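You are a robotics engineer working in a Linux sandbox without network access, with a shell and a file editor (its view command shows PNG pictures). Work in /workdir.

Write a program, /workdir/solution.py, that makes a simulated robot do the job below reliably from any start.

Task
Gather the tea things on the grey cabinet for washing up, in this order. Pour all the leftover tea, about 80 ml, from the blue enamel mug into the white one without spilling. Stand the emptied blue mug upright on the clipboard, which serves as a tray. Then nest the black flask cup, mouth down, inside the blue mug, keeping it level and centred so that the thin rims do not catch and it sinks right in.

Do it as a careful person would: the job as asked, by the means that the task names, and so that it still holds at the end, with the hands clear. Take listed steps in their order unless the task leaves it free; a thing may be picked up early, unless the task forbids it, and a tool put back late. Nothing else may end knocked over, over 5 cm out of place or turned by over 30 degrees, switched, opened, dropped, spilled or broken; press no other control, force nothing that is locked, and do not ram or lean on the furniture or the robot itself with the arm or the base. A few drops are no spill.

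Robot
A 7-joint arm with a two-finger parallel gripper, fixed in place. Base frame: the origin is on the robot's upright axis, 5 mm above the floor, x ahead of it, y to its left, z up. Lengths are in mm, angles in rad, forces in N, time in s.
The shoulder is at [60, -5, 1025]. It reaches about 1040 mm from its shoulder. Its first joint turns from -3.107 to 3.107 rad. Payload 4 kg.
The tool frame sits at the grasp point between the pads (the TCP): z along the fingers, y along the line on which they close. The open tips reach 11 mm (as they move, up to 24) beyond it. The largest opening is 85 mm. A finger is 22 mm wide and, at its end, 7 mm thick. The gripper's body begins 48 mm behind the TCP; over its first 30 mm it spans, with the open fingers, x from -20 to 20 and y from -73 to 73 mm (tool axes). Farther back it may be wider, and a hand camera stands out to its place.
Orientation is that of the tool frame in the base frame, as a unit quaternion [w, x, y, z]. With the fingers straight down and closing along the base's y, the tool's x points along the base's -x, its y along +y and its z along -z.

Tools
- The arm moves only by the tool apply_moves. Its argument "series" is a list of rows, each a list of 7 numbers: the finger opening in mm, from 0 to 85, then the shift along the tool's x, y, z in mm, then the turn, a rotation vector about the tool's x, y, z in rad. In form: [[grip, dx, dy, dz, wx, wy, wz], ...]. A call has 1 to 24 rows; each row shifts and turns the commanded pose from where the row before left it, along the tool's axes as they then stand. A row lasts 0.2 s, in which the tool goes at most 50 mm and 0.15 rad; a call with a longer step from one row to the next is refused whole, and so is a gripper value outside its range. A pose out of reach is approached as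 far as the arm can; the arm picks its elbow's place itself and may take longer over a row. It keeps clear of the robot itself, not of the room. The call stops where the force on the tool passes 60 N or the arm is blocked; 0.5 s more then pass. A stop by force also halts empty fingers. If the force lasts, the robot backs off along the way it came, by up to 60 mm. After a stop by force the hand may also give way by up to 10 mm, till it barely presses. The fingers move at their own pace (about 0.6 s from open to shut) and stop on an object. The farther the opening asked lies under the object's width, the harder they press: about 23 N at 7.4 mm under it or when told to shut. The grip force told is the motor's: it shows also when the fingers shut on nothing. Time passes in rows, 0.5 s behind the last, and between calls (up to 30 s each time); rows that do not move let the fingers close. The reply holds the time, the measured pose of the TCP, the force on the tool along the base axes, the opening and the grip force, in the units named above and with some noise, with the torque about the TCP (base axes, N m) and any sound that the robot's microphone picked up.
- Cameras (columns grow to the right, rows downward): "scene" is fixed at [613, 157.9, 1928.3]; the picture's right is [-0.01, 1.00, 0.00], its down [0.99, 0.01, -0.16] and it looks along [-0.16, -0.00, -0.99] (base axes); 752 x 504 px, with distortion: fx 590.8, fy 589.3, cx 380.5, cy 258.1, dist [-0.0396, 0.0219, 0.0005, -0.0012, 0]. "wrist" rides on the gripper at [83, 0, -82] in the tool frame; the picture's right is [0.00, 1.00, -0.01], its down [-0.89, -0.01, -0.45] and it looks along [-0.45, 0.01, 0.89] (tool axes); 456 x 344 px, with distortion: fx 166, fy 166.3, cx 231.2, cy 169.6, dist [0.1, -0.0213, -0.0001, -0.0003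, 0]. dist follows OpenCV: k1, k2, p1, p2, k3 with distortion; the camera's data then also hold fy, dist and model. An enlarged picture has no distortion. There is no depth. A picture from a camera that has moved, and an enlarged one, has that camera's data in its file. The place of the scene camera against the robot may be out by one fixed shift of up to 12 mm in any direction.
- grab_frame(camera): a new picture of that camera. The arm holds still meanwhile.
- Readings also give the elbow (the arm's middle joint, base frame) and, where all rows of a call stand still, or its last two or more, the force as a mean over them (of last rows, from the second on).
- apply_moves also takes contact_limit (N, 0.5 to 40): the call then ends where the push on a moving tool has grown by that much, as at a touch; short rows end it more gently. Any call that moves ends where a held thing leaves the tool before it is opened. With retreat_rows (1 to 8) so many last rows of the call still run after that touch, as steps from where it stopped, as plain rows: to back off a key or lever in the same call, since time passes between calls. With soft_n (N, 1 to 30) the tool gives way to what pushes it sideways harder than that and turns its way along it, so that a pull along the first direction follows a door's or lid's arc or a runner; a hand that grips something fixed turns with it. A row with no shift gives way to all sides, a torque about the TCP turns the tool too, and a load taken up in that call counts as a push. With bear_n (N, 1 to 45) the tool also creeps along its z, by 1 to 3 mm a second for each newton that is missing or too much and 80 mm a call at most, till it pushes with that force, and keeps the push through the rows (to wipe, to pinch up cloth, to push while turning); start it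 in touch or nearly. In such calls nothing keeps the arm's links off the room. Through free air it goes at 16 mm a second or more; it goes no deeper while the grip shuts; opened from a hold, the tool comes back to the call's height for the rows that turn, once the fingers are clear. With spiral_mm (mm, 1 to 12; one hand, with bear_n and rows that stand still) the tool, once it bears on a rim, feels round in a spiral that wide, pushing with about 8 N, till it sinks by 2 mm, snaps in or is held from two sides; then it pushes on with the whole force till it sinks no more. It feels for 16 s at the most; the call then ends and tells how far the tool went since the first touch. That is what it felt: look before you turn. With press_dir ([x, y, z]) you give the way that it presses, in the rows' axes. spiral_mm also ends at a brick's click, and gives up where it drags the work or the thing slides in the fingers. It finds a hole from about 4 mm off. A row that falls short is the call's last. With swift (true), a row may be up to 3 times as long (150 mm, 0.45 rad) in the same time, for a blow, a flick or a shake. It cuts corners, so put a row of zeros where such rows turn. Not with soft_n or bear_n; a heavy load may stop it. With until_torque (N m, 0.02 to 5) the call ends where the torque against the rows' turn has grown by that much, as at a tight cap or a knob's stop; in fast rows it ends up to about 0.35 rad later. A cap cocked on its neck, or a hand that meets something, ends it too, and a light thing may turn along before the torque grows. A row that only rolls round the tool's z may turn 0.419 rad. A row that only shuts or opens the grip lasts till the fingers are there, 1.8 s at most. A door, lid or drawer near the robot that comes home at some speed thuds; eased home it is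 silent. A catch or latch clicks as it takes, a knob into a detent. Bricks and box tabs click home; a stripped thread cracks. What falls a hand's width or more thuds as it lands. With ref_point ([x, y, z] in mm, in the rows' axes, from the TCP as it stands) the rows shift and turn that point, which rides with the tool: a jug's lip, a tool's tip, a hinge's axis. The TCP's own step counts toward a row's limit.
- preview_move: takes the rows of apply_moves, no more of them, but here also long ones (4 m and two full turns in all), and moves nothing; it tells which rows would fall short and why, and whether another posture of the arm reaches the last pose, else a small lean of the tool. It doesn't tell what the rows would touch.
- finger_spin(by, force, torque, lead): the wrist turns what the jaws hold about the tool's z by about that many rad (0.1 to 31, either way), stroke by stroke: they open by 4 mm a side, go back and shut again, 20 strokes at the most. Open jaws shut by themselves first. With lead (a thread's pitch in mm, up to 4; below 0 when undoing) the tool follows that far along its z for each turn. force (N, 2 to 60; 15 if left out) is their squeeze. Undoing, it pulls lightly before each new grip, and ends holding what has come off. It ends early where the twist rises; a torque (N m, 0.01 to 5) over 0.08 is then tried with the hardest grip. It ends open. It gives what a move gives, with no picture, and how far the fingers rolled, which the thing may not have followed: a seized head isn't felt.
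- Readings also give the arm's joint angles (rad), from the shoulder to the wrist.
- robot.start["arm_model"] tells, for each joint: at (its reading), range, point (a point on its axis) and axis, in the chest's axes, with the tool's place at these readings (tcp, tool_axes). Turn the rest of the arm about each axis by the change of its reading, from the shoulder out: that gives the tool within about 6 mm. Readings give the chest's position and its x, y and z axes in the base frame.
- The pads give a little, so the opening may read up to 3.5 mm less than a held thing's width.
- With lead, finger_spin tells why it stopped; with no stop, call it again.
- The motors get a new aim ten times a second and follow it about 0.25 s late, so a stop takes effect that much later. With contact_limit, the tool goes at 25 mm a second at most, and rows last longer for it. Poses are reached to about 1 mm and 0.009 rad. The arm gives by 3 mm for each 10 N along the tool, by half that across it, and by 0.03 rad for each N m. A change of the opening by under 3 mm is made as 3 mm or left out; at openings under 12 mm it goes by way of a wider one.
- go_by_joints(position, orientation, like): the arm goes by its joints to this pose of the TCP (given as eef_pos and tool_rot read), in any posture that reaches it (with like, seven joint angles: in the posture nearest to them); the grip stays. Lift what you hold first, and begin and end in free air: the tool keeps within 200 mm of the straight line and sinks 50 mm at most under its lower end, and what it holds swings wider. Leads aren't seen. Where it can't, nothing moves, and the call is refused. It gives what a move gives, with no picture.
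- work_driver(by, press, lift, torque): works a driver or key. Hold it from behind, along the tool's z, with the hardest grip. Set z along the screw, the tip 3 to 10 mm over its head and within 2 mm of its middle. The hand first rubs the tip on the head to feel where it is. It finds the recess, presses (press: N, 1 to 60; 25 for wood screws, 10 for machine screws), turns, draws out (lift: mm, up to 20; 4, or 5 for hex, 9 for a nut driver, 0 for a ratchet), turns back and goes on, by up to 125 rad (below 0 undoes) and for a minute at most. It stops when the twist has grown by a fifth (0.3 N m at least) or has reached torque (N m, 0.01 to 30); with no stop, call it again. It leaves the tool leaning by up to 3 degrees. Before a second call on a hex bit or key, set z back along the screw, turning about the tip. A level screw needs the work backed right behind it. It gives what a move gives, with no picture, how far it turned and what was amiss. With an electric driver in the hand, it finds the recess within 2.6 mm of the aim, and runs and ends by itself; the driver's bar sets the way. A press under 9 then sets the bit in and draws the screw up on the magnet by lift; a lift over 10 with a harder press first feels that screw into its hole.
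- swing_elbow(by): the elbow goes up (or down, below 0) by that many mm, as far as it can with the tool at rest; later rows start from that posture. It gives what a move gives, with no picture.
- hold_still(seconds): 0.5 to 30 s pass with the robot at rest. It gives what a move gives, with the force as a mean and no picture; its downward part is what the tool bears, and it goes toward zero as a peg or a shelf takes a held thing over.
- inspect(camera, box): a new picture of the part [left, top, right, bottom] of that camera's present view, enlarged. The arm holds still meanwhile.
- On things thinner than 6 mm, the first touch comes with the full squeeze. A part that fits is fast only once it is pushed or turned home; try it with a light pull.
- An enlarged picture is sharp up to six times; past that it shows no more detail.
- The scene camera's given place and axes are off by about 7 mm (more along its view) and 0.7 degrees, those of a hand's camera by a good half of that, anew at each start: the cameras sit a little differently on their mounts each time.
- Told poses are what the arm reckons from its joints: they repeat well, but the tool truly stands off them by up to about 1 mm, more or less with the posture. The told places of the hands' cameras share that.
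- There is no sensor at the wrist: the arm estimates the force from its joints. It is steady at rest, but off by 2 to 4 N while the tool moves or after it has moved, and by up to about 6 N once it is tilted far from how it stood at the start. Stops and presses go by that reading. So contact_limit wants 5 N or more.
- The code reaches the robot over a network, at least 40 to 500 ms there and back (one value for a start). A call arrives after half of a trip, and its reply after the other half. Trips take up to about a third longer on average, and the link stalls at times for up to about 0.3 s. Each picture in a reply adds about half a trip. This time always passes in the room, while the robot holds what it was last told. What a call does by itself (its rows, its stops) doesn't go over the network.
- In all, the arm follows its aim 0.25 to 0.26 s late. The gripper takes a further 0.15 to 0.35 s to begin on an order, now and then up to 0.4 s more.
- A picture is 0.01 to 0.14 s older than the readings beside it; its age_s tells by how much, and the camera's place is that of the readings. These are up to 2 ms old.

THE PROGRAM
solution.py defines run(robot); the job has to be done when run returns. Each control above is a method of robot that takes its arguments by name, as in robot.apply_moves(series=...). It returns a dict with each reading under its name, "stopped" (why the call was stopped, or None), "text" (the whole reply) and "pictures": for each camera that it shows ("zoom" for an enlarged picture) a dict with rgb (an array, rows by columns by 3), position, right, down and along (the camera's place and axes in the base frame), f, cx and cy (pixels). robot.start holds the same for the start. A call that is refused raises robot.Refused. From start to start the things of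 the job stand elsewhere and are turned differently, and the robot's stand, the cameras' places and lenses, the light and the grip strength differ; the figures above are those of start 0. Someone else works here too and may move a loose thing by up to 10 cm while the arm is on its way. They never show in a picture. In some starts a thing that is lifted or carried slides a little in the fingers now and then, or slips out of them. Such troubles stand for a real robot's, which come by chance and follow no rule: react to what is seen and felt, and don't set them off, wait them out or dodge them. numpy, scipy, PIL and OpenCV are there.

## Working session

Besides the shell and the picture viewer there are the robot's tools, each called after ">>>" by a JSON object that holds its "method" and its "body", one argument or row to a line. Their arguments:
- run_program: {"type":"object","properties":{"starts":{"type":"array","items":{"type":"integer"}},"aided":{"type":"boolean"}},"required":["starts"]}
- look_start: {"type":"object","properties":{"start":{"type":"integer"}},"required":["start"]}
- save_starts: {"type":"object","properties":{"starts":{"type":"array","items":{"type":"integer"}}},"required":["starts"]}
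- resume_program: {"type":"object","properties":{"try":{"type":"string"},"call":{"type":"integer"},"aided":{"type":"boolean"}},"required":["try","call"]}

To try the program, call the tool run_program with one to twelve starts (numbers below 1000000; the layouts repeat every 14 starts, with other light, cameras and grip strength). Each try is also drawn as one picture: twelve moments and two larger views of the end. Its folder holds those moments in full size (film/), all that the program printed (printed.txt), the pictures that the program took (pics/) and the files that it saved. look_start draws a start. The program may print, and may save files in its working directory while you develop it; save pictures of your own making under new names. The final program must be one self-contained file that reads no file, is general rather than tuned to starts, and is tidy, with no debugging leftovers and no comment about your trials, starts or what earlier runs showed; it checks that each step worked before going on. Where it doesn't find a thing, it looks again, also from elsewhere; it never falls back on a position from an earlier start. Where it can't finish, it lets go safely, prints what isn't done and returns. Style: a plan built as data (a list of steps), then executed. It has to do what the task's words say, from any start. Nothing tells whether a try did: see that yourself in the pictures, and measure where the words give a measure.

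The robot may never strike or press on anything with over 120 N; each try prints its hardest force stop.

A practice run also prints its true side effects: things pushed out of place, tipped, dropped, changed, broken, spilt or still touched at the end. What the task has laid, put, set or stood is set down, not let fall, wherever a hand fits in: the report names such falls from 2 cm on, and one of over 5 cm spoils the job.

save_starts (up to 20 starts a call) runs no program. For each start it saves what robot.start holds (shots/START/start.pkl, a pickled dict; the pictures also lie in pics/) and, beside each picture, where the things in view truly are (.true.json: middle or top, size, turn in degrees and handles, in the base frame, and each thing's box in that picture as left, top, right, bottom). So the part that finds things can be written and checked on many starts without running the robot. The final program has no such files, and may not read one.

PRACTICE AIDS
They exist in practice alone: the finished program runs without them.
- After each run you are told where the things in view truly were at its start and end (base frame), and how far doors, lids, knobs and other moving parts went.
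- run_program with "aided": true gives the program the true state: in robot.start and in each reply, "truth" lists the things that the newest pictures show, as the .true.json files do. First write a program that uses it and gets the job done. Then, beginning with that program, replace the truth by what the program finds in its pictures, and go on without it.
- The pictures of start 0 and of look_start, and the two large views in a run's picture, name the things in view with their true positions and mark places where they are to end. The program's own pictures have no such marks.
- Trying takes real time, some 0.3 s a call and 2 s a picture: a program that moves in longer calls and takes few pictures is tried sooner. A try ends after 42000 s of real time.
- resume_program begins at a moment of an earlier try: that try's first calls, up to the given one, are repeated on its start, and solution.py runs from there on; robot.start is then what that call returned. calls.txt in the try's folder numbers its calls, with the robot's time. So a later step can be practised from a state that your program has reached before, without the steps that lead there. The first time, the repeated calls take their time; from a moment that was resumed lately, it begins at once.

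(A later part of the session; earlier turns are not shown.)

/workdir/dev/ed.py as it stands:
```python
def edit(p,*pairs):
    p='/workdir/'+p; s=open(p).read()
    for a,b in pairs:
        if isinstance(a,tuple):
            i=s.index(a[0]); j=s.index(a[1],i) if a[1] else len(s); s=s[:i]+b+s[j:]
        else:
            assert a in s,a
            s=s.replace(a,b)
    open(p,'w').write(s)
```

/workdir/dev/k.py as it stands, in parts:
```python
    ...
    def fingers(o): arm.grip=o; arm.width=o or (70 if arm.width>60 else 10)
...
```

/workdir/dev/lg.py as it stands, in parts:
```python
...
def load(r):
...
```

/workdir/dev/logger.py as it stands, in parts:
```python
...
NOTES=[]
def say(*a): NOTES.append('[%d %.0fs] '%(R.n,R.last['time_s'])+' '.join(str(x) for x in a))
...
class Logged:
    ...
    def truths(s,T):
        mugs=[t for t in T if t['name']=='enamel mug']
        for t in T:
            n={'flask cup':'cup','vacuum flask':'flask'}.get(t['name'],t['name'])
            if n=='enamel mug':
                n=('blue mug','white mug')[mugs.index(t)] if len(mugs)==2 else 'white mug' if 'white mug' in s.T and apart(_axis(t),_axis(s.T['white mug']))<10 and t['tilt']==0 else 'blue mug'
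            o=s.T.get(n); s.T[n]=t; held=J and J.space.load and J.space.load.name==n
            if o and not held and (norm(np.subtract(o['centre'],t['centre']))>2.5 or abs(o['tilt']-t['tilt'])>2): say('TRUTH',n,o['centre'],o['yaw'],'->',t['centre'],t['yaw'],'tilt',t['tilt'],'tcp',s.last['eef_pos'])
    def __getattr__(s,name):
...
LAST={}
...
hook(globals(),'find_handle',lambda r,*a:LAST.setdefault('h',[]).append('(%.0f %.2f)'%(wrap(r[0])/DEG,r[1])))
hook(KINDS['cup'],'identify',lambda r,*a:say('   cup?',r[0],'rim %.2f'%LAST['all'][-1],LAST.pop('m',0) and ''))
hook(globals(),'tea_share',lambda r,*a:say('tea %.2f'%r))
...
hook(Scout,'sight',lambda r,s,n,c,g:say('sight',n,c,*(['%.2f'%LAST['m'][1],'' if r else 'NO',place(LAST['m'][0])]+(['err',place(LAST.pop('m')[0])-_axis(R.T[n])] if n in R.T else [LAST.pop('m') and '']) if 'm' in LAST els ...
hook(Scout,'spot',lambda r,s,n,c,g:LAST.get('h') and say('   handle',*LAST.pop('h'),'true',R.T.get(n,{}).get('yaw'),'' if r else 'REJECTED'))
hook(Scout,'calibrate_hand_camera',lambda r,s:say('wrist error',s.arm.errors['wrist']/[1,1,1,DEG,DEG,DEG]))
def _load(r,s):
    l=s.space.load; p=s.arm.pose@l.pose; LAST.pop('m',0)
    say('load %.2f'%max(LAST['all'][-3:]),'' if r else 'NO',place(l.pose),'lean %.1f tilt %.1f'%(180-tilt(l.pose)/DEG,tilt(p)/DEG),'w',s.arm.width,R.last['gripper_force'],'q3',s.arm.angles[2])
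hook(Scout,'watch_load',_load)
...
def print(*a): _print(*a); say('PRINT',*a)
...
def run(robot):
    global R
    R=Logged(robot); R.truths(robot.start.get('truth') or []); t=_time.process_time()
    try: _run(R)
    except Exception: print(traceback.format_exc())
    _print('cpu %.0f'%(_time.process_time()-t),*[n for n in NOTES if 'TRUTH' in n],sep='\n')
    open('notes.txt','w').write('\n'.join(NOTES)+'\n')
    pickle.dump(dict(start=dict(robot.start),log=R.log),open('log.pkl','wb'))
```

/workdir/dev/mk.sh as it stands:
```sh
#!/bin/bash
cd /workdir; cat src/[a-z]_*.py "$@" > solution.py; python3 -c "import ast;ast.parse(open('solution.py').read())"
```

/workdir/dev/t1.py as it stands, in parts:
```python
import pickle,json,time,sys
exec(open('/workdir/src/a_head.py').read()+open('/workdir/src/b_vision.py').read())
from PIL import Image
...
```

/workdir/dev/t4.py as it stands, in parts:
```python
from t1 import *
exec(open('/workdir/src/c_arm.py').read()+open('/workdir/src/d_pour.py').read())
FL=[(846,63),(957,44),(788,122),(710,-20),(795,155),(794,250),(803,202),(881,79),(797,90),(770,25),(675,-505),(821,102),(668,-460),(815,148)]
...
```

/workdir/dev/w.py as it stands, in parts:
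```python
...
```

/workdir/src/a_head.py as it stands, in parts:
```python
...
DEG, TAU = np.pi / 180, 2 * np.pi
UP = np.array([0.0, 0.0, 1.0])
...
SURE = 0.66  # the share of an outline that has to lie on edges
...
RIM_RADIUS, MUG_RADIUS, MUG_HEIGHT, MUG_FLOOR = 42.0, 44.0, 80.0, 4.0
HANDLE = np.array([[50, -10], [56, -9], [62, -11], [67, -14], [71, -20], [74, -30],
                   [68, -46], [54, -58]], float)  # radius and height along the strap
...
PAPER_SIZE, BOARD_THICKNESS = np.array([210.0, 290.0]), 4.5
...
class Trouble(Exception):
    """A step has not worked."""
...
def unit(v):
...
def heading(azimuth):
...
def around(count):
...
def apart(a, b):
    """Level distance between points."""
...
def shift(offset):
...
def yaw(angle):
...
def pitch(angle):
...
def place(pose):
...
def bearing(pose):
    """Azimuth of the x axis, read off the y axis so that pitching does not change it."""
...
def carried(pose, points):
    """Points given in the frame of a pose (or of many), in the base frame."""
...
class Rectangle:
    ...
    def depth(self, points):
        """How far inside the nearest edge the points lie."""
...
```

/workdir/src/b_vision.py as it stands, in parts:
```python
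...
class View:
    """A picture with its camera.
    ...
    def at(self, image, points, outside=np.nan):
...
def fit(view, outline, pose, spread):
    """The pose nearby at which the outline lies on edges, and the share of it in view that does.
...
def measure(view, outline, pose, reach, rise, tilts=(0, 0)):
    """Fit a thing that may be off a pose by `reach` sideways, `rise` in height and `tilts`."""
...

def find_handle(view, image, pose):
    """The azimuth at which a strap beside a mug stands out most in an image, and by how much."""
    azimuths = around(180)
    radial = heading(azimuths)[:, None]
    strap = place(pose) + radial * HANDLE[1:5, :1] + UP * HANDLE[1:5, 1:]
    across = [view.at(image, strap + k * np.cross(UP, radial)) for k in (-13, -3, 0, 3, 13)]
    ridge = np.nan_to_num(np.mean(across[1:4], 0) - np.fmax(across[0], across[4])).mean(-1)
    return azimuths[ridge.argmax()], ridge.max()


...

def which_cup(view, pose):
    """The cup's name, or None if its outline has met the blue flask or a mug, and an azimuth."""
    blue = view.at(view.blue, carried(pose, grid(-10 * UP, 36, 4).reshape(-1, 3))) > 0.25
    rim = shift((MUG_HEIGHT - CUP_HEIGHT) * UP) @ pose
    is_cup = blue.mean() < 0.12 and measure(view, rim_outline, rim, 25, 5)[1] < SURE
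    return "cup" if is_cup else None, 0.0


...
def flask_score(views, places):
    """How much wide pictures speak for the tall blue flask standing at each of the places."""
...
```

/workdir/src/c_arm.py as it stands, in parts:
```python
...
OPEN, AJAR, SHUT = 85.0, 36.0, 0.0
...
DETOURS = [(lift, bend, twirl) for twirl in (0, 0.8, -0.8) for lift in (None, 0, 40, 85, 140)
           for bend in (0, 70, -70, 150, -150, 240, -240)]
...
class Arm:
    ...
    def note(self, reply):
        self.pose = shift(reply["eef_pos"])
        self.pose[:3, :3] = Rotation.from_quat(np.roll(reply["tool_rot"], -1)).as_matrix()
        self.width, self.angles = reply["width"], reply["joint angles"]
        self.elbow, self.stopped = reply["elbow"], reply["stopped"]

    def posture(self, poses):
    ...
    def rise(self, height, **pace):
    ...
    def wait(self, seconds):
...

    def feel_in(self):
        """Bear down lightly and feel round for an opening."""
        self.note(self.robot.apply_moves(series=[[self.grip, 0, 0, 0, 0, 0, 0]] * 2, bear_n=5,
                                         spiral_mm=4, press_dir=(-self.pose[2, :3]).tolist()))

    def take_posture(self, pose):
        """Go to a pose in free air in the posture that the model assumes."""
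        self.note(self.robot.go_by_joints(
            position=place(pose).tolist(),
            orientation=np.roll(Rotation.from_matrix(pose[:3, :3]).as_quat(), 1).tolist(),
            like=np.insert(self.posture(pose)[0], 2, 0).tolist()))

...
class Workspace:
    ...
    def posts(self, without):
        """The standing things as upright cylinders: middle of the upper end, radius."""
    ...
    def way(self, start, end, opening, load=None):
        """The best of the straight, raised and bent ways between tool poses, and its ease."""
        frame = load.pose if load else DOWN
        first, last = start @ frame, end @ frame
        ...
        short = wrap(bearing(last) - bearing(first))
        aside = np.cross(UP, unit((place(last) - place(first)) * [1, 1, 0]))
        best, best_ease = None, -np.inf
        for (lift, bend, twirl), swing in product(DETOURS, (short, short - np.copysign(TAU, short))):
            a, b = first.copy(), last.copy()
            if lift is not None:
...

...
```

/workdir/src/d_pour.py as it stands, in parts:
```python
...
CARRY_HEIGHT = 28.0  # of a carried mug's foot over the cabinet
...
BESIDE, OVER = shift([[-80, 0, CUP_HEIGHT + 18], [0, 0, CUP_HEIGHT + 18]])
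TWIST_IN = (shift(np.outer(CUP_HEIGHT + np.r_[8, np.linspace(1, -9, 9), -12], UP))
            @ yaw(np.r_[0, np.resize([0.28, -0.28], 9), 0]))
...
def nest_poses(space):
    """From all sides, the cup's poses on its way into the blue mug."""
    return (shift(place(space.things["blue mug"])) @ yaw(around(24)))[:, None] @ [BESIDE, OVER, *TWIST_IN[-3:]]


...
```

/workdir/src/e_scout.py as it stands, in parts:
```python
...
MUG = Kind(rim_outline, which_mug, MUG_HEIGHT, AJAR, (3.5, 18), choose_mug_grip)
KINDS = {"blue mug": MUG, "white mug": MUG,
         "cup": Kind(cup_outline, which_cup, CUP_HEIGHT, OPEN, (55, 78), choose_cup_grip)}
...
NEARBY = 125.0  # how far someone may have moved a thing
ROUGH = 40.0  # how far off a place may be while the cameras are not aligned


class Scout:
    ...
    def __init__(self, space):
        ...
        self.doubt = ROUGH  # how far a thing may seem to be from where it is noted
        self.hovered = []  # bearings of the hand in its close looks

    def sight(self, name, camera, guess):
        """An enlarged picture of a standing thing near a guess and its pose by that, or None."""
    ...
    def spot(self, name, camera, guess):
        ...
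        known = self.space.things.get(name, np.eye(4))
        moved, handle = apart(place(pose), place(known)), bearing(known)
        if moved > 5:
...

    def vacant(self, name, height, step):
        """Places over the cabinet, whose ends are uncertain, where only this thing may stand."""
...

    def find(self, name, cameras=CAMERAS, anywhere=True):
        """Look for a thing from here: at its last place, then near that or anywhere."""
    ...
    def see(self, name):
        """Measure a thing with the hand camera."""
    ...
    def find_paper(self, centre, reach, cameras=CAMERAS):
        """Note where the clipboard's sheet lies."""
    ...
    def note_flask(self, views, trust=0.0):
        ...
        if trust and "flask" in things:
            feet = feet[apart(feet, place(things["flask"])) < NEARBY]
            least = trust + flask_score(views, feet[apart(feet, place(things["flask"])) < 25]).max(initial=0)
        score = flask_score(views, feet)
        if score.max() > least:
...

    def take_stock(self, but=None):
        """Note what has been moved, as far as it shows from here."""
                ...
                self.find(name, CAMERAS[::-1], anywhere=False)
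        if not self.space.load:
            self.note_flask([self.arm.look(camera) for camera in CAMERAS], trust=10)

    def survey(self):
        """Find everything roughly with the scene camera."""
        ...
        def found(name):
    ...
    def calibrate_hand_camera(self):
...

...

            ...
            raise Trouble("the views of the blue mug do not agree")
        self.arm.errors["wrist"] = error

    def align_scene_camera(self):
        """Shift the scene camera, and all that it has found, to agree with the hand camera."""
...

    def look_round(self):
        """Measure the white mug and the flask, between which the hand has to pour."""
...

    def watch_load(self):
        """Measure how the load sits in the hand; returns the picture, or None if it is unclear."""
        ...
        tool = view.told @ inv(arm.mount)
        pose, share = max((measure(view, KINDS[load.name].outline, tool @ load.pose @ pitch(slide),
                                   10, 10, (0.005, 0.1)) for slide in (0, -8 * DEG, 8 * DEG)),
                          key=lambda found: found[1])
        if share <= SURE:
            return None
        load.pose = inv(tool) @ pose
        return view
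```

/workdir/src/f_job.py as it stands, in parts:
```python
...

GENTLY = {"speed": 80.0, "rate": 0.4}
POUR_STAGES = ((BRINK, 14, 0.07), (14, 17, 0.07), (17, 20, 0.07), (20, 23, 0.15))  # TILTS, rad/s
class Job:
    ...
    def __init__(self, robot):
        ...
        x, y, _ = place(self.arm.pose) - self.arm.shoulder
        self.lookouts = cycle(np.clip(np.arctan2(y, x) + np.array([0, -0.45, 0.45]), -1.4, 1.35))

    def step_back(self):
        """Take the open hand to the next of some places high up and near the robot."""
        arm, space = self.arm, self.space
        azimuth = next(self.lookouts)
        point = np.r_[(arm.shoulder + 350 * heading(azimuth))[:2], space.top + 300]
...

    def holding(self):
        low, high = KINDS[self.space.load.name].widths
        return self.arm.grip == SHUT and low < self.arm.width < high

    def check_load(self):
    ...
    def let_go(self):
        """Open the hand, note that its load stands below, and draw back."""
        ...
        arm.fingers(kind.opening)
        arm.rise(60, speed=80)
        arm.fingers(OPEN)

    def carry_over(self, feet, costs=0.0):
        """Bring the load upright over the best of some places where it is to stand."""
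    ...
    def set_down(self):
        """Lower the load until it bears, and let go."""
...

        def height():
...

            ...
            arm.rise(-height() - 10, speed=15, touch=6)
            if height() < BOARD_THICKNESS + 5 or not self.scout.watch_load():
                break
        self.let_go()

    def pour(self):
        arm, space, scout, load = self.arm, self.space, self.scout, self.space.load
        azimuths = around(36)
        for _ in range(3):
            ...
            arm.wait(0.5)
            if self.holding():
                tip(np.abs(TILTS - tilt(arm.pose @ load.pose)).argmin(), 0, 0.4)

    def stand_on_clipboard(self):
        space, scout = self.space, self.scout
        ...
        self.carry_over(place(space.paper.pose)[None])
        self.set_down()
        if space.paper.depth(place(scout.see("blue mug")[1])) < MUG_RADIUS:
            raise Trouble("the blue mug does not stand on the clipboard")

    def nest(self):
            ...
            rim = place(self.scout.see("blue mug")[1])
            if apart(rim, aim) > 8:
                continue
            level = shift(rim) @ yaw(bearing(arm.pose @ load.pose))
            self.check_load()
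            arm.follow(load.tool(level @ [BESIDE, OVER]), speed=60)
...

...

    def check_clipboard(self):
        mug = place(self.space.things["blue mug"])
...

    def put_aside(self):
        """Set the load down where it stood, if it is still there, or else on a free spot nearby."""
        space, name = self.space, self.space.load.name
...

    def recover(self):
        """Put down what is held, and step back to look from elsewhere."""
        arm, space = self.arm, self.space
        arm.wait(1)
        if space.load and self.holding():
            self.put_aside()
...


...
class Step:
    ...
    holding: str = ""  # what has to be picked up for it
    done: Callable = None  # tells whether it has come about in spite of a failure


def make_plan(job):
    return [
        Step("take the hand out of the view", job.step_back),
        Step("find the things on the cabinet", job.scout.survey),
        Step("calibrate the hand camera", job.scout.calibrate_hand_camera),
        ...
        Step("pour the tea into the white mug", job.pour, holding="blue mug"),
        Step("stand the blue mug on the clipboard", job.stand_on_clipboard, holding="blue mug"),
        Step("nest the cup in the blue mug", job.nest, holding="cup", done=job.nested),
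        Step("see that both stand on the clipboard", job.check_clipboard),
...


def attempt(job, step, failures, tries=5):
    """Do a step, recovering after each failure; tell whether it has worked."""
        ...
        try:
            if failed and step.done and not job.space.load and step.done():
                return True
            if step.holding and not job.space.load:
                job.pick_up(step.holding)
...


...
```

```bash
cd /workdir/dev; python3 - <<'E'
from ed import edit
edit('src/b_vision.py',
(("def find_handle(","def which_cup"),'''def find_handle(view, name, pose):
    """The azimuth at which a strap of a mug's colour stands out most beside it, and by how much."""
    image = view.blue if name == "blue mug" else view.light
    azimuths = around(180)
    radial = heading(azimuths)[:, None]
    strap = place(pose) + radial * HANDLE[1:5, :1] + UP * HANDLE[1:5, 1:]
    across = [view.at(image, strap + k * np.cross(UP, radial)) for k in (-13, -3, 0, 3, 13)]
    ridge = np.nan_to_num(np.mean(across[1:4], 0) - np.fmax(across[0], across[4])).mean(-1)
    return azimuths[ridge.argmax()], ridge.max()


def which_mug(view, pose):
    """The name of a mug: the white one has a blue rim, the blue one a black rim."""
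    rim, throat = (np.nanmedian(view.at(view.blue, carried(pose, r * heading(around(90)) + h * UP)))
                   for r, h in ((RIM_RADIUS + 1.3, -1.5), (RIM_RADIUS - 2.5, -4.3)))
    blue_rim = rim - (throat + np.nanmedian(view.blue)) / 2
    blue_handle = find_handle(view, "blue mug", pose)[1]
    return "white mug" if blue_rim > 0.075 + 0.12 * blue_handle else "blue mug"


'''),
('''the blue flask or a mug, and an azimuth."""''','''the blue flask or a mug."""'''),
('return "cup" if is_cup else None, 0.0','return "cup" if is_cup else None'))
edit('src/c_arm.py',
(("    def feel_in","    def take_posture"),''),
('''        self.width, self.angles = reply["width"], reply["joint angles"]
        self.elbow, self.stopped = reply["elbow"], reply["stopped"]
''','''        self.width, self.squeeze = reply["width"], reply["gripper_force"]
        self.angles, self.elbow = reply["joint angles"], reply["elbow"]
        self.stopped = reply["stopped"]
'''),
('''        for (lift, bend, twirl), swing in product(DETOURS, (short, short - np.copysign(TAU, short))):
''','''        for (lift, bend, twirl), swing in product(DETOURS, swings):
'''),
('''        aside = np.cross(UP, unit((place(last)''','''        swings = short, short - np.copysign(TAU, short)
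        aside = np.cross(UP, unit((place(last)'''))
edit('src/d_pour.py',
('''    return (shift(place(space.things["blue mug"])) @ yaw(around(24)))[:, None] @ [BESIDE, OVER, *TWIST_IN[-3:]]
''','''    rims = shift(place(space.things["blue mug"])) @ yaw(around(24))
    return rims[:, None] @ [BESIDE, OVER, *TWIST_IN[-3:]]
'''))
edit('src/e_scout.py',
('''        self.hovered = []  # bearings of the hand in its close looks
''','''        self.hovered = []  # bearings of the hand in its close looks
        self.contrasts = {}  # by which the mugs' handles stood out when they were noted
'''),
(('''        moved, handle = apart(place(pose), place(known)), bearing(known)''','''    def vacant'''),
'''        moved = apart(place(pose), place(known)) > self.doubt
        if moved and KINDS[name].identify(view, pose) != name:
            return None
        handle = bearing(known)
        if KINDS[name] is MUG:
            azimuth, contrast = find_handle(view, name, pose)
            if moved or contrast > min(self.contrasts[name], 0.35):
                handle, self.contrasts[name] = azimuth, contrast
        top = place(pose if moved or camera == "wrist" else known)
        self.space.things[name] = shift(top) @ yaw(handle)
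        return sighting

'''),
('''            feet = feet[apart(feet, place(things["flask"])) < NEARBY]
            least = trust + flask_score(views, feet[apart(feet, place(things["flask"])) < 25]).max(initial=0)
''','''            distances = apart(feet, place(things["flask"]))
            least = trust + flask_score(views, feet[distances < 25]).max(initial=0)
            feet = feet[distances < NEARBY]
'''),
('''        self.arm.errors["wrist"] = error
''','''        self.arm.errors["wrist"] = error
        self.space.top = place(self.see("blue mug")[1])[2] - MUG_HEIGHT
'''),
(('''        arm, space = self.arm, self.space
        for name in ("blue mug", "white mug"):''','''    def look_round'''),
'''        things, cabinet = self.space.things, self.space.cabinet
        sighting = self.sight("blue mug", "scene", place(things["blue mug"]))
        if sighting is None:
            raise Trouble("the scene camera does not see the blue mug")
        view, pose = sighting
        offset = place(things["blue mug"]) - place(pose)
        self.arm.errors["scene"][:3] += offset @ view.told[:3, :3]
        for name in things.keys() - {"blue mug"}:
            things[name] = shift(offset) @ things[name]
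        cabinet.pose = shift(offset) @ cabinet.pose
        self.doubt = FINE

'''),
('''ROUGH = 40.0  # how far off a place may be while the cameras are not aligned
''','''ROUGH, FINE = 40.0, 14.0  # how far off a place may be before and after the cameras are aligned
SLIDE = np.array([3, 3, 3, 0.005, 0.1, 0])  # how far a held thing may shift and turn in the pads
'''),
(('''        pose, share = max((measure(view, KINDS[load.name]''','''        if share <= SURE:
            return None
        load.pose'''),
'''        outline = KINDS[load.name].outline

        def turned_by(angle):
            pose, _ = measure(view, outline, tool @ load.pose @ pitch(angle), 10, 10, SLIDE[3:5])
            for _ in range(2):
                pose, share = fit(view, outline, pose, SLIDE)
            return pose, share - 0.2 * abs(angle)

        pose, share = max(map(turned_by, (0, -8 * DEG, 8 * DEG)), key=lambda found: found[1])
'''))
edit('src/f_job.py',
('''        self.lookouts = cycle(np.clip(np.arctan2(y, x) + np.array([0, -0.45, 0.45]), -1.4, 1.35))
''','''        azimuths = np.clip(np.arctan2(y, x), *LOOKOUT_RANGE) + 0.45 * np.array([0, -1, 1, -2, 2])
        self.lookouts = cycle(azimuths[azimuths == np.clip(azimuths, *LOOKOUT_RANGE)])
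'''),
('''GENTLY =''','''LOOKOUT_RANGE = (-1.35, 1.15)  # azimuths at which the drawn-in hand clears the robot's mast
GENTLY ='''),
('''        return self.arm.grip == SHUT and low < self.arm.width < high
''','''        return self.arm.squeeze > 5 and low < self.arm.width < high
'''),
('''        arm.rise(60, speed=80)
        arm.fingers(OPEN)
''','''        arm.rise(np.clip(top[2] + 50 - place(arm.pose)[2], 30, 60), speed=80)
        arm.fingers(OPEN)
'''),
('''        self.set_down()
        if space.paper.depth(place(scout.see("blue mug")[1])) < MUG_RADIUS:
            raise Trouble("the blue mug does not stand on the clipboard")
''','''        self.set_down()
        scout.see("blue mug")
        self.check_clipboard()
'''),
('''            if apart(rim, aim) > 8:
                continue
''','''            if apart(rim, aim) > 8:
                self.check_clipboard()
                continue
'''),
(('''    def check_clipboard''','''    def put_aside'''),'''    def on_clipboard(self):
        mug = place(self.space.things["blue mug"])
        self.scout.find_paper(mug, 330)
        return self.space.paper.depth(mug) > MUG_RADIUS

    def check_clipboard(self):
        if not self.on_clipboard():
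            raise Trouble("the blue mug does not stand on the clipboard")

'''),
('''        arm.wait(1)
        if space.load and self.holding():''','''        if space.load and self.holding():'''),
('''    done: Callable = None  # tells whether it has come about in spite of a failure
''','''    done: Callable = None  # tells after a failure whether the goal holds
    after: "Step" = None  # whose goal still has to hold for it
'''),
('''def make_plan(job):
''','''def make_plan(job):
    stand = Step("stand the blue mug on the clipboard", job.stand_on_clipboard,
                 holding="blue mug", done=job.on_clipboard)
'''),
('''        Step("stand the blue mug on the clipboard", job.stand_on_clipboard, holding="blue mug"),
''','''        stand,
'''),
('''done=job.nested),''','''done=job.nested, after=stand),'''),
(('''            if failed and step.done''','''            if step.holding and'''),'''            if failed and not job.space.load:
                if step.done and step.done():
                    return True
                if step.after and not (step.after.done() or attempt(job, step.after, failures)):
                    return False
'''))
E
cat > id4.py <<'E'
exec(open('w.py').read())
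M=pickle.load(open('/workdir/tmp/mugs.pkl','rb')); R={}
for m in M:
    view=View(m['pic'],m['err'],m['bl']); pose=m['pose']
    rim, throat = (np.nanmedian(view.at(view.blue, carried(pose, r * heading(around(90)) + h * UP))) for r, h in ((RIM_RADIUS + 1.3, -1.5), (RIM_RADIUS - 2.5, -4.3)))
    R.setdefault(m['name'],[]).append(rim - (throat + np.nanmedian(view.blue)) / 2-.075-.12*find_handle(view,"blue mug",pose)[1])
    assert which_mug(view,pose)==m['name']
for k in R: print(k,np.round(np.percentile(R[k],[0,2,10,50,90,98,100]),3).tolist())
E
python3 id4.py; cat k.py
```

```text
blue mug [-0.211, -0.196, -0.179, -0.138, -0.091, -0.061, -0.039]
white mug [0.033, 0.068, 0.089, 0.135, 0.194, 0.212, 0.224]
"""Kinematic stand-in: the real Job with ideal moves and true places."""
exec(open('w.py').read())
FL=[(846,63),(946,46),(780,121),(710,-20),(785,156),(789,253),(803,202),(881,79),(797,90),(770,25),(675,-505),(821,102),(668,-460),(815,148)]
CAB=[(550,232,49),(620,195,44),(538,210,47),(510,222,45),(555,270,47),(527,320,51),(550,254,49),(572,191,47),(580,214,48),(557,265,50),(523,-203,6),(515,195,42),(514,-188,5),(557,303,52)]
def ax(t):
    p=np.array(t['centre'])-(14.5*heading(t['yaw']*DEG) if t['name']=='enamel mug' else 0); p[2]=t['foot_top_z'][1]; return shift(p)@yaw(t['yaw']*DEG)
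def world(i,seed=0):
    j=Job(Fake(pickle.load(open(f'/workdir/shots/{i}/start.pkl','rb')))); sp,arm,sc=j.space,j.arm,j.scout
    T=json.load(open(glob.glob(f'/workdir/shots/{i}/pics/*scene.true.json')[0]))['things']
    M=[t for t in T if t['name']=='enamel mug']; g=lambda n:[t for t in T if t['name']==n][0]
    sp.top=M[0]['foot_top_z'][0]; rng=j.rng=np.random.default_rng(seed*100+i)
    sp.things={'blue mug':ax(M[0]),'white mug':ax(M[1]),'cup':ax(g('flask cup')),'flask':shift([*(FL[i%14]+rng.normal(0,7,2)*(seed>0)),sp.top+255])}
    c=CAB[i%14]; sp.cabinet=Rectangle(shift([c[0],c[1],sp.top])@yaw(c[2]*DEG),CABINET_SIZE)
    K=g('clipboard'); sp.paper=Rectangle(shift([*K['centre'][:2],sp.top+4.5])@yaw(K['yaw']*DEG),PAPER_SIZE)
    j.out=[]; j.path=[]
    def setpose(p): arm.pose=p; arm.angles=np.insert(arm.posture(p)[0],2,0)
    def follow(poses,speed=200,rate=.7,touch=None,**k):
        P=np.reshape(poses,(-1,4,4)); j.path.append(P); setpose(P[-1])
        if touch and sp.load and place(arm.pose@sp.load.pose)[2]-KINDS[sp.load.name].height<sp.top+2:
            setpose(shift(UP*(sp.top+3+KINDS[sp.load.name].height-place(arm.pose@sp.load.pose)[2]))@arm.pose); return True
        return False
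    def fingers(o): arm.grip=o; arm.width=o or (70 if arm.width>60 else 10)
    arm.follow=follow; arm.fingers=fingers; arm.take_posture=setpose
    arm.wait=arm.lift_elbow=arm.feel_in=sc.take_stock=sc.find_paper=lambda *a,**k:None
    sc.find=lambda n,*a,**k:(1,sp.things[n]); sc.watch_load=lambda:1
    globals()['tea_share']=lambda *a:0
    ch=sp.choose
    def choose(o,near=(),costs=0.):
        r=ch(o,near,costs); op=arm.width; w=r[1]
        j.out.append('%.1f/%.1f(%d,%d)'%(sp.ease(o[r[0]],op,sp.load,near).min(),sp.ease(w,op,sp.load).min(),len(w),w[:,2,3].max()-max(w[0,2,3],w[-1,2,3]))); return r
    sp.choose=choose
    return j
def move(j,name):
    sp=j.space
    for _ in range(200):
        p=shift(heading(j.rng.uniform(0,7))*j.rng.uniform(50,100))@sp.things[name]; x=place(p)
        pts=[(x,44)]+([(place(p@shift([59,0,0])),16)] if name!='cup' else [])
        if sp.cabinet.depth(x)>45 and sp.paper.depth(x)<-70 and all(apart(q,t)>r+a+15 for t,r in sp.posts([name]) for q,a in pts): sp.things[name]=p; return
def trial(i,seed=0,mv=None):
    j=world(i,seed); t=time.time(); o=j.out
    try:
        j.step_back()
        if mv: move(j,mv)
        j.scout.visit('white mug',distance=110); o.append('|B'); j.pick_up('blue mug'); o.append('lean%d|P'%round(180-tilt(j.space.load.pose)/DEG)); j.pour(); o.append('|S'); j.stand_on_clipboard()
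        o.append('|C'); j.pick_up('cup'); o.append('lean%d|N'%round(180-tilt(j.space.load.pose)/DEG)); j.nested=lambda:1; j.nest(); j.scout.visit("blue mug", lean=25, distance=90); r='ok'
    except Trouble as e: r='TROUBLE '+str(e)
    print(i,seed,mv or '',r,' '.join(o).replace('1.0/1.0',''),'%.0fs'%(time.time()-t),flush=True); return j
if __name__=='__main__':
    for i in range(14): trial(i+28,int(sys.argv[1]),*sys.argv[2:])
```

```bash
cd /workdir/dev; python3 - <<'E'
from ed import edit
edit('src/f_job.py',
('''        scout.see("blue mug")
        self.check_clipboard()
''','''        self.check_clipboard()
'''),
('''        mug = place(self.space.things["blue mug"])
        self.scout.find_paper(mug, 330)
''','''        """Whether the blue mug is seen standing wholly on the clipboard."""
        if not self.scout.find("blue mug"):
            return False
        mug = place(self.space.things["blue mug"])
        self.scout.find_paper(mug, 330)
'''),
('''            if height() < BOARD_THICKNESS + 5 or not self.scout.watch_load():
                break
        self.let_go()
''','''            if height() < BOARD_THICKNESS + 5 or not self.scout.watch_load():
                self.let_go()
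                return
        arm.rise(CARRY_HEIGHT, speed=35)
        self.scout.take_stock(but=space.load.name)
        raise Trouble(f"something is under the {space.load.name}")
'''),
(('''        """Set the load down where it stood''','''    def recover'''),'''        """Set the load down: where it stood or has room below it, or else on a free spot nearby."""
        space, name = self.space, self.space.load.name
        here = place(self.arm.pose @ space.load.pose)

        def room(feet):
            return np.min([space.cabinet.depth(feet), -space.paper.depth(feet) - 15]
                          + [apart(feet, top) - radius for top, radius in space.posts([name])], 0)

        if room(here) < (20 if apart(here, place(space.things[name])) < 15 else 80):
            feet = self.scout.vacant(name, 0, 30)
            costs = (apart(feet, here) + np.maximum(apart(feet, 0), 620)) / 400
            costs += np.maximum(80 - room(feet), 0)
            best = np.argsort(costs)[:12]
            self.carry_over(feet[best], costs[best])
        self.set_down()

'''),
('''        if space.load and self.holding():
            self.put_aside()''','''        if self.holding():
            arm.wait(1)  # for a fresh reading of the grip
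        if self.holding():
            self.put_aside()'''),
('''        low, high = KINDS[self.space.load.name].widths
''','''        if not self.space.load:
            return False
        low, high = KINDS[self.space.load.name].widths
'''))
edit('dev/k.py',("arm.grip=o; arm.width","arm.grip=o; arm.squeeze=20*(o==0); arm.width"),("=arm.feel_in",""))
E
python3 k.py 0; ./mk.sh dev/logger.py; awk 'length>100' ../src/*.py
```

```text
28 0  ok 0.7/0.4(5,0) 1.0/0.7(32,0) |B (17,0) (25,0) lean30|P 1.0/0.9(26,74) |S (31,27) (3,0) |C (25,0) (8,0) (8,0) lean0|N 1.0/0.7(23,0) (35,0) 6s
29 0  ok 0.7/0.7(5,0) 1.0/0.7(36,0) |B (21,0) (14,0) lean30|P 0.3/1.0(18,0) |S (39,0) (3,0) |C (51,0) (4,0) (4,0) lean14|N 1.0/0.6(28,0) (24,0) 2s
30 0  ok 0.7/0.2(6,0) 1.0/0.7(25,0) |B 1.0/0.9(66,0) (20,0) lean40|P 1.0/0.9(24,0) |S 1.0/0.8(35,0) (3,0) |C (21,0) (8,0) (8,0) lean0|N 1.0/0.6(16,0) (32,0) 4s
31 0  ok 0.7/0.4(5,0) 1.0/0.6(29,0) |B (21,0) 0.9/0.8(54,0) lean40|P 0.5/0.4(35,42) |S 1.0/0.5(42,0) (3,0) |C (50,0) (7,0) (7,0) lean0|N 0.9/0.7(32,0) (24,0) 4s
32 0  ok 0.7/0.4(5,0) 1.0/0.7(21,0) |B (18,0) 1.0/0.9(56,0) lean30|P (21,0) |S (26,0) (3,0) |C (24,0) (9,0) (9,0) lean0|N 1.0/0.7(31,0) 0.8/0.8(24,0) 3s
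33 0  ok 0.7/0.6(6,0) 1.0/0.7(26,0) |B (21,0) 1.0/0.8(62,0) lean30|P (12,0) |S (20,0) (3,0) |C (17,0) (7,0) (7,0) lean14|N 1.0/0.6(22,0) (13,0) 3s
34 0  ok 0.7/0.6(3,0) 1.0/0.5(35,0) |B (21,0) (40,0) lean30|P (6,0) |S (22,0) (3,0) |C (22,0) (9,0) (9,0) lean0|N 1.0/0.7(29,0) (16,0) 2s
35 0  ok 0.7/0.7(6,0) 1.0/0.7(25,0) |B (17,0) (68,0) lean30|P (10,0) |S 1.0/0.9(26,0) (3,0) |C (20,0) (9,0) (9,0) lean0|N 1.0/0.7(28,0) (24,0) 3s
36 0  ok 0.7/-0.6(10,0) 1.0/0.7(25,0) |B (17,0) (62,0) lean30|P (18,0) |S (48,71) (3,0) |C (21,0) 0.9/0.9(9,0) 0.9/0.9(9,0) lean0|N 1.0/0.6(14,0) (35,0) 3s
37 0  ok 0.7/0.2(6,0) 1.0/0.7(21,0) |B (17,0) 0.7/0.6(47,0) lean40|P 1.0/0.5(26,0) |S (36,0) (3,0) |C (39,0) (7,0) (7,0) lean0|N 1.0/0.6(20,0) (35,0) 5s
38 0  ok 0.7/0.7(6,0) 1.0/0.7(20,0) |B (21,0) (24,0) lean30|P (12,0) |S (27,0) (3,0) |C (40,0) (17,0) (17,0) lean8|N 1.0/0.7(34,0) (40,0) 2s
39 0  ok 0.7/0.7(6,0) 1.0/0.7(29,0) |B (17,0) (70,0) lean40|P 0.6/0.5(12,0) |S 1.0/0.6(33,26) (3,0) |C (21,0) (9,0) (9,0) lean0|N 1.0/0.7(30,0) (20,0) 2s
40 0  ok 0.7/-0.3(6,0) 1.0/0.7(28,0) |B (21,0) (21,0) lean30|P (10,0) |S (24,0) (3,0) |C (48,0) (5,0) (5,0) lean20|N 1.0/0.7(17,0) (11,0) 3s
41 0  ok 0.7/0.6(3,0) 1.0/0.7(33,0) |B (17,0) (22,0) lean30|P (20,0) |S 1.0/0.7(47,70) (3,0) |C (40,0) (8,0) (8,0) lean0|N 1.0/0.6(21,0) (35,0) 8s
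```

```bash
cd /workdir/dev; python3 - <<'E'
from ed import edit
edit('dev/logger.py',("say('   cup?',r[0],","say('   cup?',r,"),
("LAST.get('h') and say('   handle',*LAST.pop('h'),'true',R.T.get(n,{}).get('yaw'),'' if r else 'REJECTED')",
 "LAST.get('h') and NOTES.__setitem__(-1,NOTES[-1]+' h '+' '.join(LAST.pop('h'))+' noted %.0f true %s '%(bearing(s.space.things.get(n,np.eye(4)))/DEG,R.T.get(n,{}).get('yaw'))+('' if r else 'REJECTED'))"),
("say('load %.2f'%max(LAST['all'][-3:])","say('load %.2f'%max(LAST['all'][-3:])"),
("*[n for n in NOTES if 'TRUTH' in n],","*[n for n in NOTES if 'TRUTH!' in n],"),
("say('TRUTH',n,","say('TRUTH'+'!'*bool(apart(np.array(o['centre']),np.array(t['centre']))>7 or abs(o['tilt']-t['tilt'])>6),n,"))
E
./mk.sh dev/logger.py
```

```text
(no output)
```

>>> {"method": "run_program", "body": {
  "starts": [9,5,8,19,20,23,18,21,14,15,16,17],
  "aided": true
}}

```text
start 9: the program ran to its end; ended at 247 s after 128 calls; force stops 0; side effects: none; picture: runs/015_start9/film.png
truly, at the start (base frame, mm): enamel mug middle [497.0, 184.0, 938.0], turned 147.0 degrees; enamel mug middle [639.0, 132.0, 938.0], turned 38.0 degrees; clipboard middle [395.0, 433.0, 907.0], turned 141.0 degrees; flask cup middle [604.0, 315.0, 931.0], turned 137.0 degrees
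truly, at the end (base frame, mm): enamel mug middle [418.0, 446.0, 942.0], turned -81.0 degrees; enamel mug middle [639.0, 132.0, 938.0], turned 38.0 degrees; clipboard middle [395.0, 433.0, 907.0], turned 141.0 degrees; flask cup middle [416.0, 461.0, 939.0], turned 151.0 degrees
Could not align the scene camera: the scene camera does not see the blue mug
The tea is poured, and the cup is nested in the blue mug on the clipboard.
cpu 75

start 5: the program ran to its end; ended at 276 s after 177 calls; force stops 0; side effects: spilled 19 ml or g; something was spilt; picture: runs/015_start5/film.png
truly, at the start (base frame, mm): enamel mug middle [481.0, 211.0, 931.0], turned 180.0 degrees; enamel mug middle [594.0, 125.0, 931.0], turned -146.0 degrees; clipboard middle [491.0, 501.0, 900.0], turned -125.0 degrees; flask cup middle [675.0, 375.0, 924.0], turned 106.0 degrees
truly, at the end (base frame, mm): enamel mug middle [479.0, 520.0, 935.0], turned 114.0 degrees; enamel mug middle [594.0, 123.0, 931.0], turned -146.0 degrees; clipboard middle [491.0, 501.0, 900.0], turned -125.0 degrees; flask cup middle [485.0, 506.0, 932.0], turned 133.0 degrees; vacuum flask middle [789.0, 253.0, 1018.0], turned -18.0 degrees
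Could not pour the tea into the white mug: the arm stopped in row 9: the held thing left the tool; the commanded pose is now the measured one
Could not pour the tea into the white mug: the arm stopped in row 16: the held thing left the tool; the commanded pose is now the measured one
The tea is poured, and the cup is nested in the blue mug on the clipboard.
cpu 84

start 8: the program ran to its end; ended at 254 s after 112 calls; force stops 0; side effects: none; picture: runs/015_start8/film.png
truly, at the start (base frame, mm): enamel mug middle [504.0, 61.0, 936.0], turned -137.0 degrees; enamel mug middle [663.0, 10.0, 936.0], turned 67.0 degrees; clipboard middle [475.0, 387.0, 905.0], turned -45.0 degrees; flask cup middle [667.0, 265.0, 929.0], turned 161.0 degrees
truly, at the end (base frame, mm): enamel mug middle [475.0, 370.0, 940.0], turned -64.0 degrees; enamel mug middle [663.0, 10.0, 936.0], turned 67.0 degrees; clipboard middle [475.0, 387.0, 905.0], turned -45.0 degrees; flask cup middle [469.0, 383.0, 937.0], turned 170.0 degrees; vacuum flask middle [795.0, 100.0, 1023.0], turned 38.0 degrees
The tea is poured, and the cup is nested in the blue mug on the clipboard.
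cpu 65

start 19: the program ran to its end; ended at 208 s after 111 calls; force stops 0; side effects: none; picture: runs/015_start19/film.png
truly, at the start (base frame, mm): enamel mug middle [481.0, 211.0, 931.0], turned 180.0 degrees; enamel mug middle [594.0, 125.0, 931.0], turned -146.0 degrees; clipboard middle [491.0, 501.0, 900.0], turned -125.0 degrees; flask cup middle [675.0, 375.0, 924.0], turned 106.0 degrees
truly, at the end (base frame, mm): enamel mug middle [478.0, 507.0, 935.0], turned 175.0 degrees; enamel mug middle [594.0, 125.0, 931.0], turned -146.0 degrees; clipboard middle [491.0, 501.0, 900.0], turned -125.0 degrees; flask cup middle [493.0, 505.0, 932.0], turned 123.0 degrees; vacuum flask middle [789.0, 253.0, 1018.0], turned -18.0 degrees
The tea is poured, and the cup is nested in the blue mug on the clipboard.
cpu 66

start 20: the program ran to its end; ended at 217 s after 110 calls; force stops 0; side effects: none; picture: runs/015_start20/film.png
truly, at the start (base frame, mm): enamel mug middle [573.0, 178.0, 939.0], turned 31.0 degrees; enamel mug middle [525.0, 29.0, 939.0], turned 130.0 degrees; clipboard middle [376.0, 347.0, 909.0], turned -40.0 degrees; flask cup middle [632.0, 285.0, 932.0], turned -178.0 degrees
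truly, at the end (base frame, mm): enamel mug middle [386.0, 354.0, 943.0], turned 42.0 degrees; enamel mug middle [525.0, 29.0, 939.0], turned 130.0 degrees; clipboard middle [376.0, 347.0, 909.0], turned -40.0 degrees; flask cup middle [375.0, 343.0, 941.0], turned -148.0 degrees; vacuum flask middle [788.0, 202.0, 1026.0], turned 103.0 degrees
The tea is poured, and the cup is nested in the blue mug on the clipboard.
cpu 64

start 23: the program ran to its end; ended at 214 s after 125 calls; force stops 0; side effects: none; picture: runs/015_start23/film.png
truly, at the start (base frame, mm): enamel mug middle [497.0, 184.0, 938.0], turned 147.0 degrees; enamel mug middle [639.0, 132.0, 938.0], turned 38.0 degrees; clipboard middle [395.0, 433.0, 907.0], turned 141.0 degrees; flask cup middle [604.0, 315.0, 931.0], turned 137.0 degrees; vacuum flask middle [761.0, 38.0, 1024.0], turned 71.0 degrees
truly, at the end (base frame, mm): enamel mug middle [405.0, 433.0, 942.0], turned -77.0 degrees; enamel mug middle [639.0, 132.0, 938.0], turned 38.0 degrees; clipboard middle [395.0, 433.0, 907.0], turned 141.0 degrees; flask cup middle [402.0, 448.0, 939.0], turned 151.0 degrees
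Could not align the scene camera: the scene camera does not see the blue mug
The tea is poured, and the cup is nested in the blue mug on the clipboard.
cpu 70

start 18: the program ran to its end; ended at 224 s after 115 calls; force stops 0; side effects: none; picture: runs/015_start18/film.png
truly, at the start (base frame, mm): enamel mug middle [481.0, 222.0, 937.0], turned -155.0 degrees; enamel mug middle [580.0, 23.0, 937.0], turned -64.0 degrees; clipboard middle [310.0, 397.0, 906.0], turned -64.0 degrees; flask cup middle [599.0, 349.0, 930.0], turned 123.0 degrees
truly, at the end (base frame, mm): enamel mug middle [289.0, 403.0, 941.0], turned 161.0 degrees; enamel mug middle [580.0, 23.0, 937.0], turned -64.0 degrees; clipboard middle [310.0, 397.0, 906.0], turned -64.0 degrees; flask cup middle [303.0, 399.0, 938.0], turned 148.0 degrees
The tea is poured, and the cup is nested in the blue mug on the clipboard.
cpu 69

start 21: the program ran to its end; ended at 215 s after 123 calls; force stops 0; side effects: none; picture: runs/015_start21/film.png
truly, at the start (base frame, mm): enamel mug middle [488.0, 110.0, 934.0], turned 37.0 degrees; enamel mug middle [605.0, -38.0, 934.0], turned 6.0 degrees; clipboard middle [405.0, 378.0, 902.0], turned 143.0 degrees; flask cup middle [625.0, 263.0, 927.0], turned 155.0 degrees
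truly, at the end (base frame, mm): enamel mug middle [420.0, 406.0, 938.0], turned 59.0 degrees; enamel mug middle [605.0, -38.0, 934.0], turned 6.0 degrees; clipboard middle [405.0, 378.0, 902.0], turned 143.0 degrees; flask cup middle [412.0, 394.0, 935.0], turned -174.0 degrees
Could not align the scene camera: the scene camera does not see the blue mug
The tea is poured, and the cup is nested in the blue mug on the clipboard.
cpu 68

start 14: the program ran to its end; ended at 208 s after 115 calls; force stops 0; side effects: none; picture: runs/015_start14/film.png
truly, at the start (base frame, mm): enamel mug middle [502.0, 57.0, 935.0], turned 122.0 degrees; enamel mug middle [683.0, 10.0, 935.0], turned 147.0 degrees; clipboard middle [462.0, 397.0, 905.0], turned -25.0 degrees; flask cup middle [635.0, 223.0, 928.0], turned -171.0 degrees
truly, at the end (base frame, mm): enamel mug middle [451.0, 401.0, 940.0], turned 99.0 degrees; enamel mug middle [683.0, 10.0, 935.0], turned 147.0 degrees; clipboard middle [462.0, 397.0, 905.0], turned -25.0 degrees; flask cup middle [454.0, 386.0, 937.0], turned -134.0 degrees
The tea is poured, and the cup is nested in the blue mug on the clipboard.
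cpu 70

start 15: the program ran to its end; ended at 236 s after 118 calls; force stops 0; side effects: none; picture: runs/015_start15/film.png
truly, at the start (base frame, mm): enamel mug middle [632.0, 68.0, 941.0], turned 29.0 degrees; enamel mug middle [734.0, -40.0, 941.0], turned -36.0 degrees; clipboard middle [494.0, 346.0, 910.0], turned -109.0 degrees; flask cup middle [751.0, 170.0, 934.0], turned 125.0 degrees
truly, at the end (base frame, mm): enamel mug middle [488.0, 364.0, 945.0], turned 106.0 degrees; enamel mug middle [734.0, -40.0, 941.0], turned -36.0 degrees; clipboard middle [494.0, 346.0, 910.0], turned -109.0 degrees; flask cup middle [492.0, 350.0, 942.0], turned -177.0 degrees
Could not align the scene camera: the scene camera does not see the blue mug
The tea is poured, and the cup is nested in the blue mug on the clipboard.
cpu 71

start 16: the program ran to its end; ended at 223 s after 108 calls; force stops 0; side effects: none; picture: runs/015_start16/film.png
truly, at the start (base frame, mm): enamel mug middle [372.0, 158.0, 939.0], turned 0.0 degrees; enamel mug middle [579.0, 128.0, 939.0], turned -142.0 degrees; clipboard middle [317.0, 389.0, 909.0], turned 120.0 degrees; flask cup middle [552.0, 297.0, 933.0], turned 144.0 degrees
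truly, at the end (base frame, mm): enamel mug middle [342.0, 400.0, 944.0], turned 21.0 degrees; enamel mug middle [579.0, 128.0, 939.0], turned -142.0 degrees; clipboard middle [317.0, 389.0, 909.0], turned 120.0 degrees; flask cup middle [328.0, 394.0, 941.0], turned 155.0 degrees
The tea is poured, and the cup is nested in the blue mug on the clipboard.
cpu 70

start 17: the program ran to its end; ended at 214 s after 115 calls; force stops 0; side effects: none; picture: runs/015_start17/film.png
truly, at the start (base frame, mm): enamel mug middle [485.0, 129.0, 949.0], turned 132.0 degrees; enamel mug middle [616.0, -85.0, 949.0], turned -72.0 degrees; clipboard middle [306.0, 339.0, 918.0], turned -142.0 degrees; flask cup middle [583.0, 193.0, 942.0], turned 146.0 degrees; vacuum flask middle [710.0, -20.0, 1036.0], turned 48.0 degrees
truly, at the end (base frame, mm): enamel mug middle [291.0, 351.0, 953.0], turned 153.0 degrees; enamel mug middle [616.0, -85.0, 949.0], turned -72.0 degrees; clipboard middle [306.0, 339.0, 918.0], turned -142.0 degrees; flask cup middle [304.0, 344.0, 950.0], turned -111.0 degrees
The tea is poured, and the cup is nested in the blue mug on the clipboard.
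cpu 66
```

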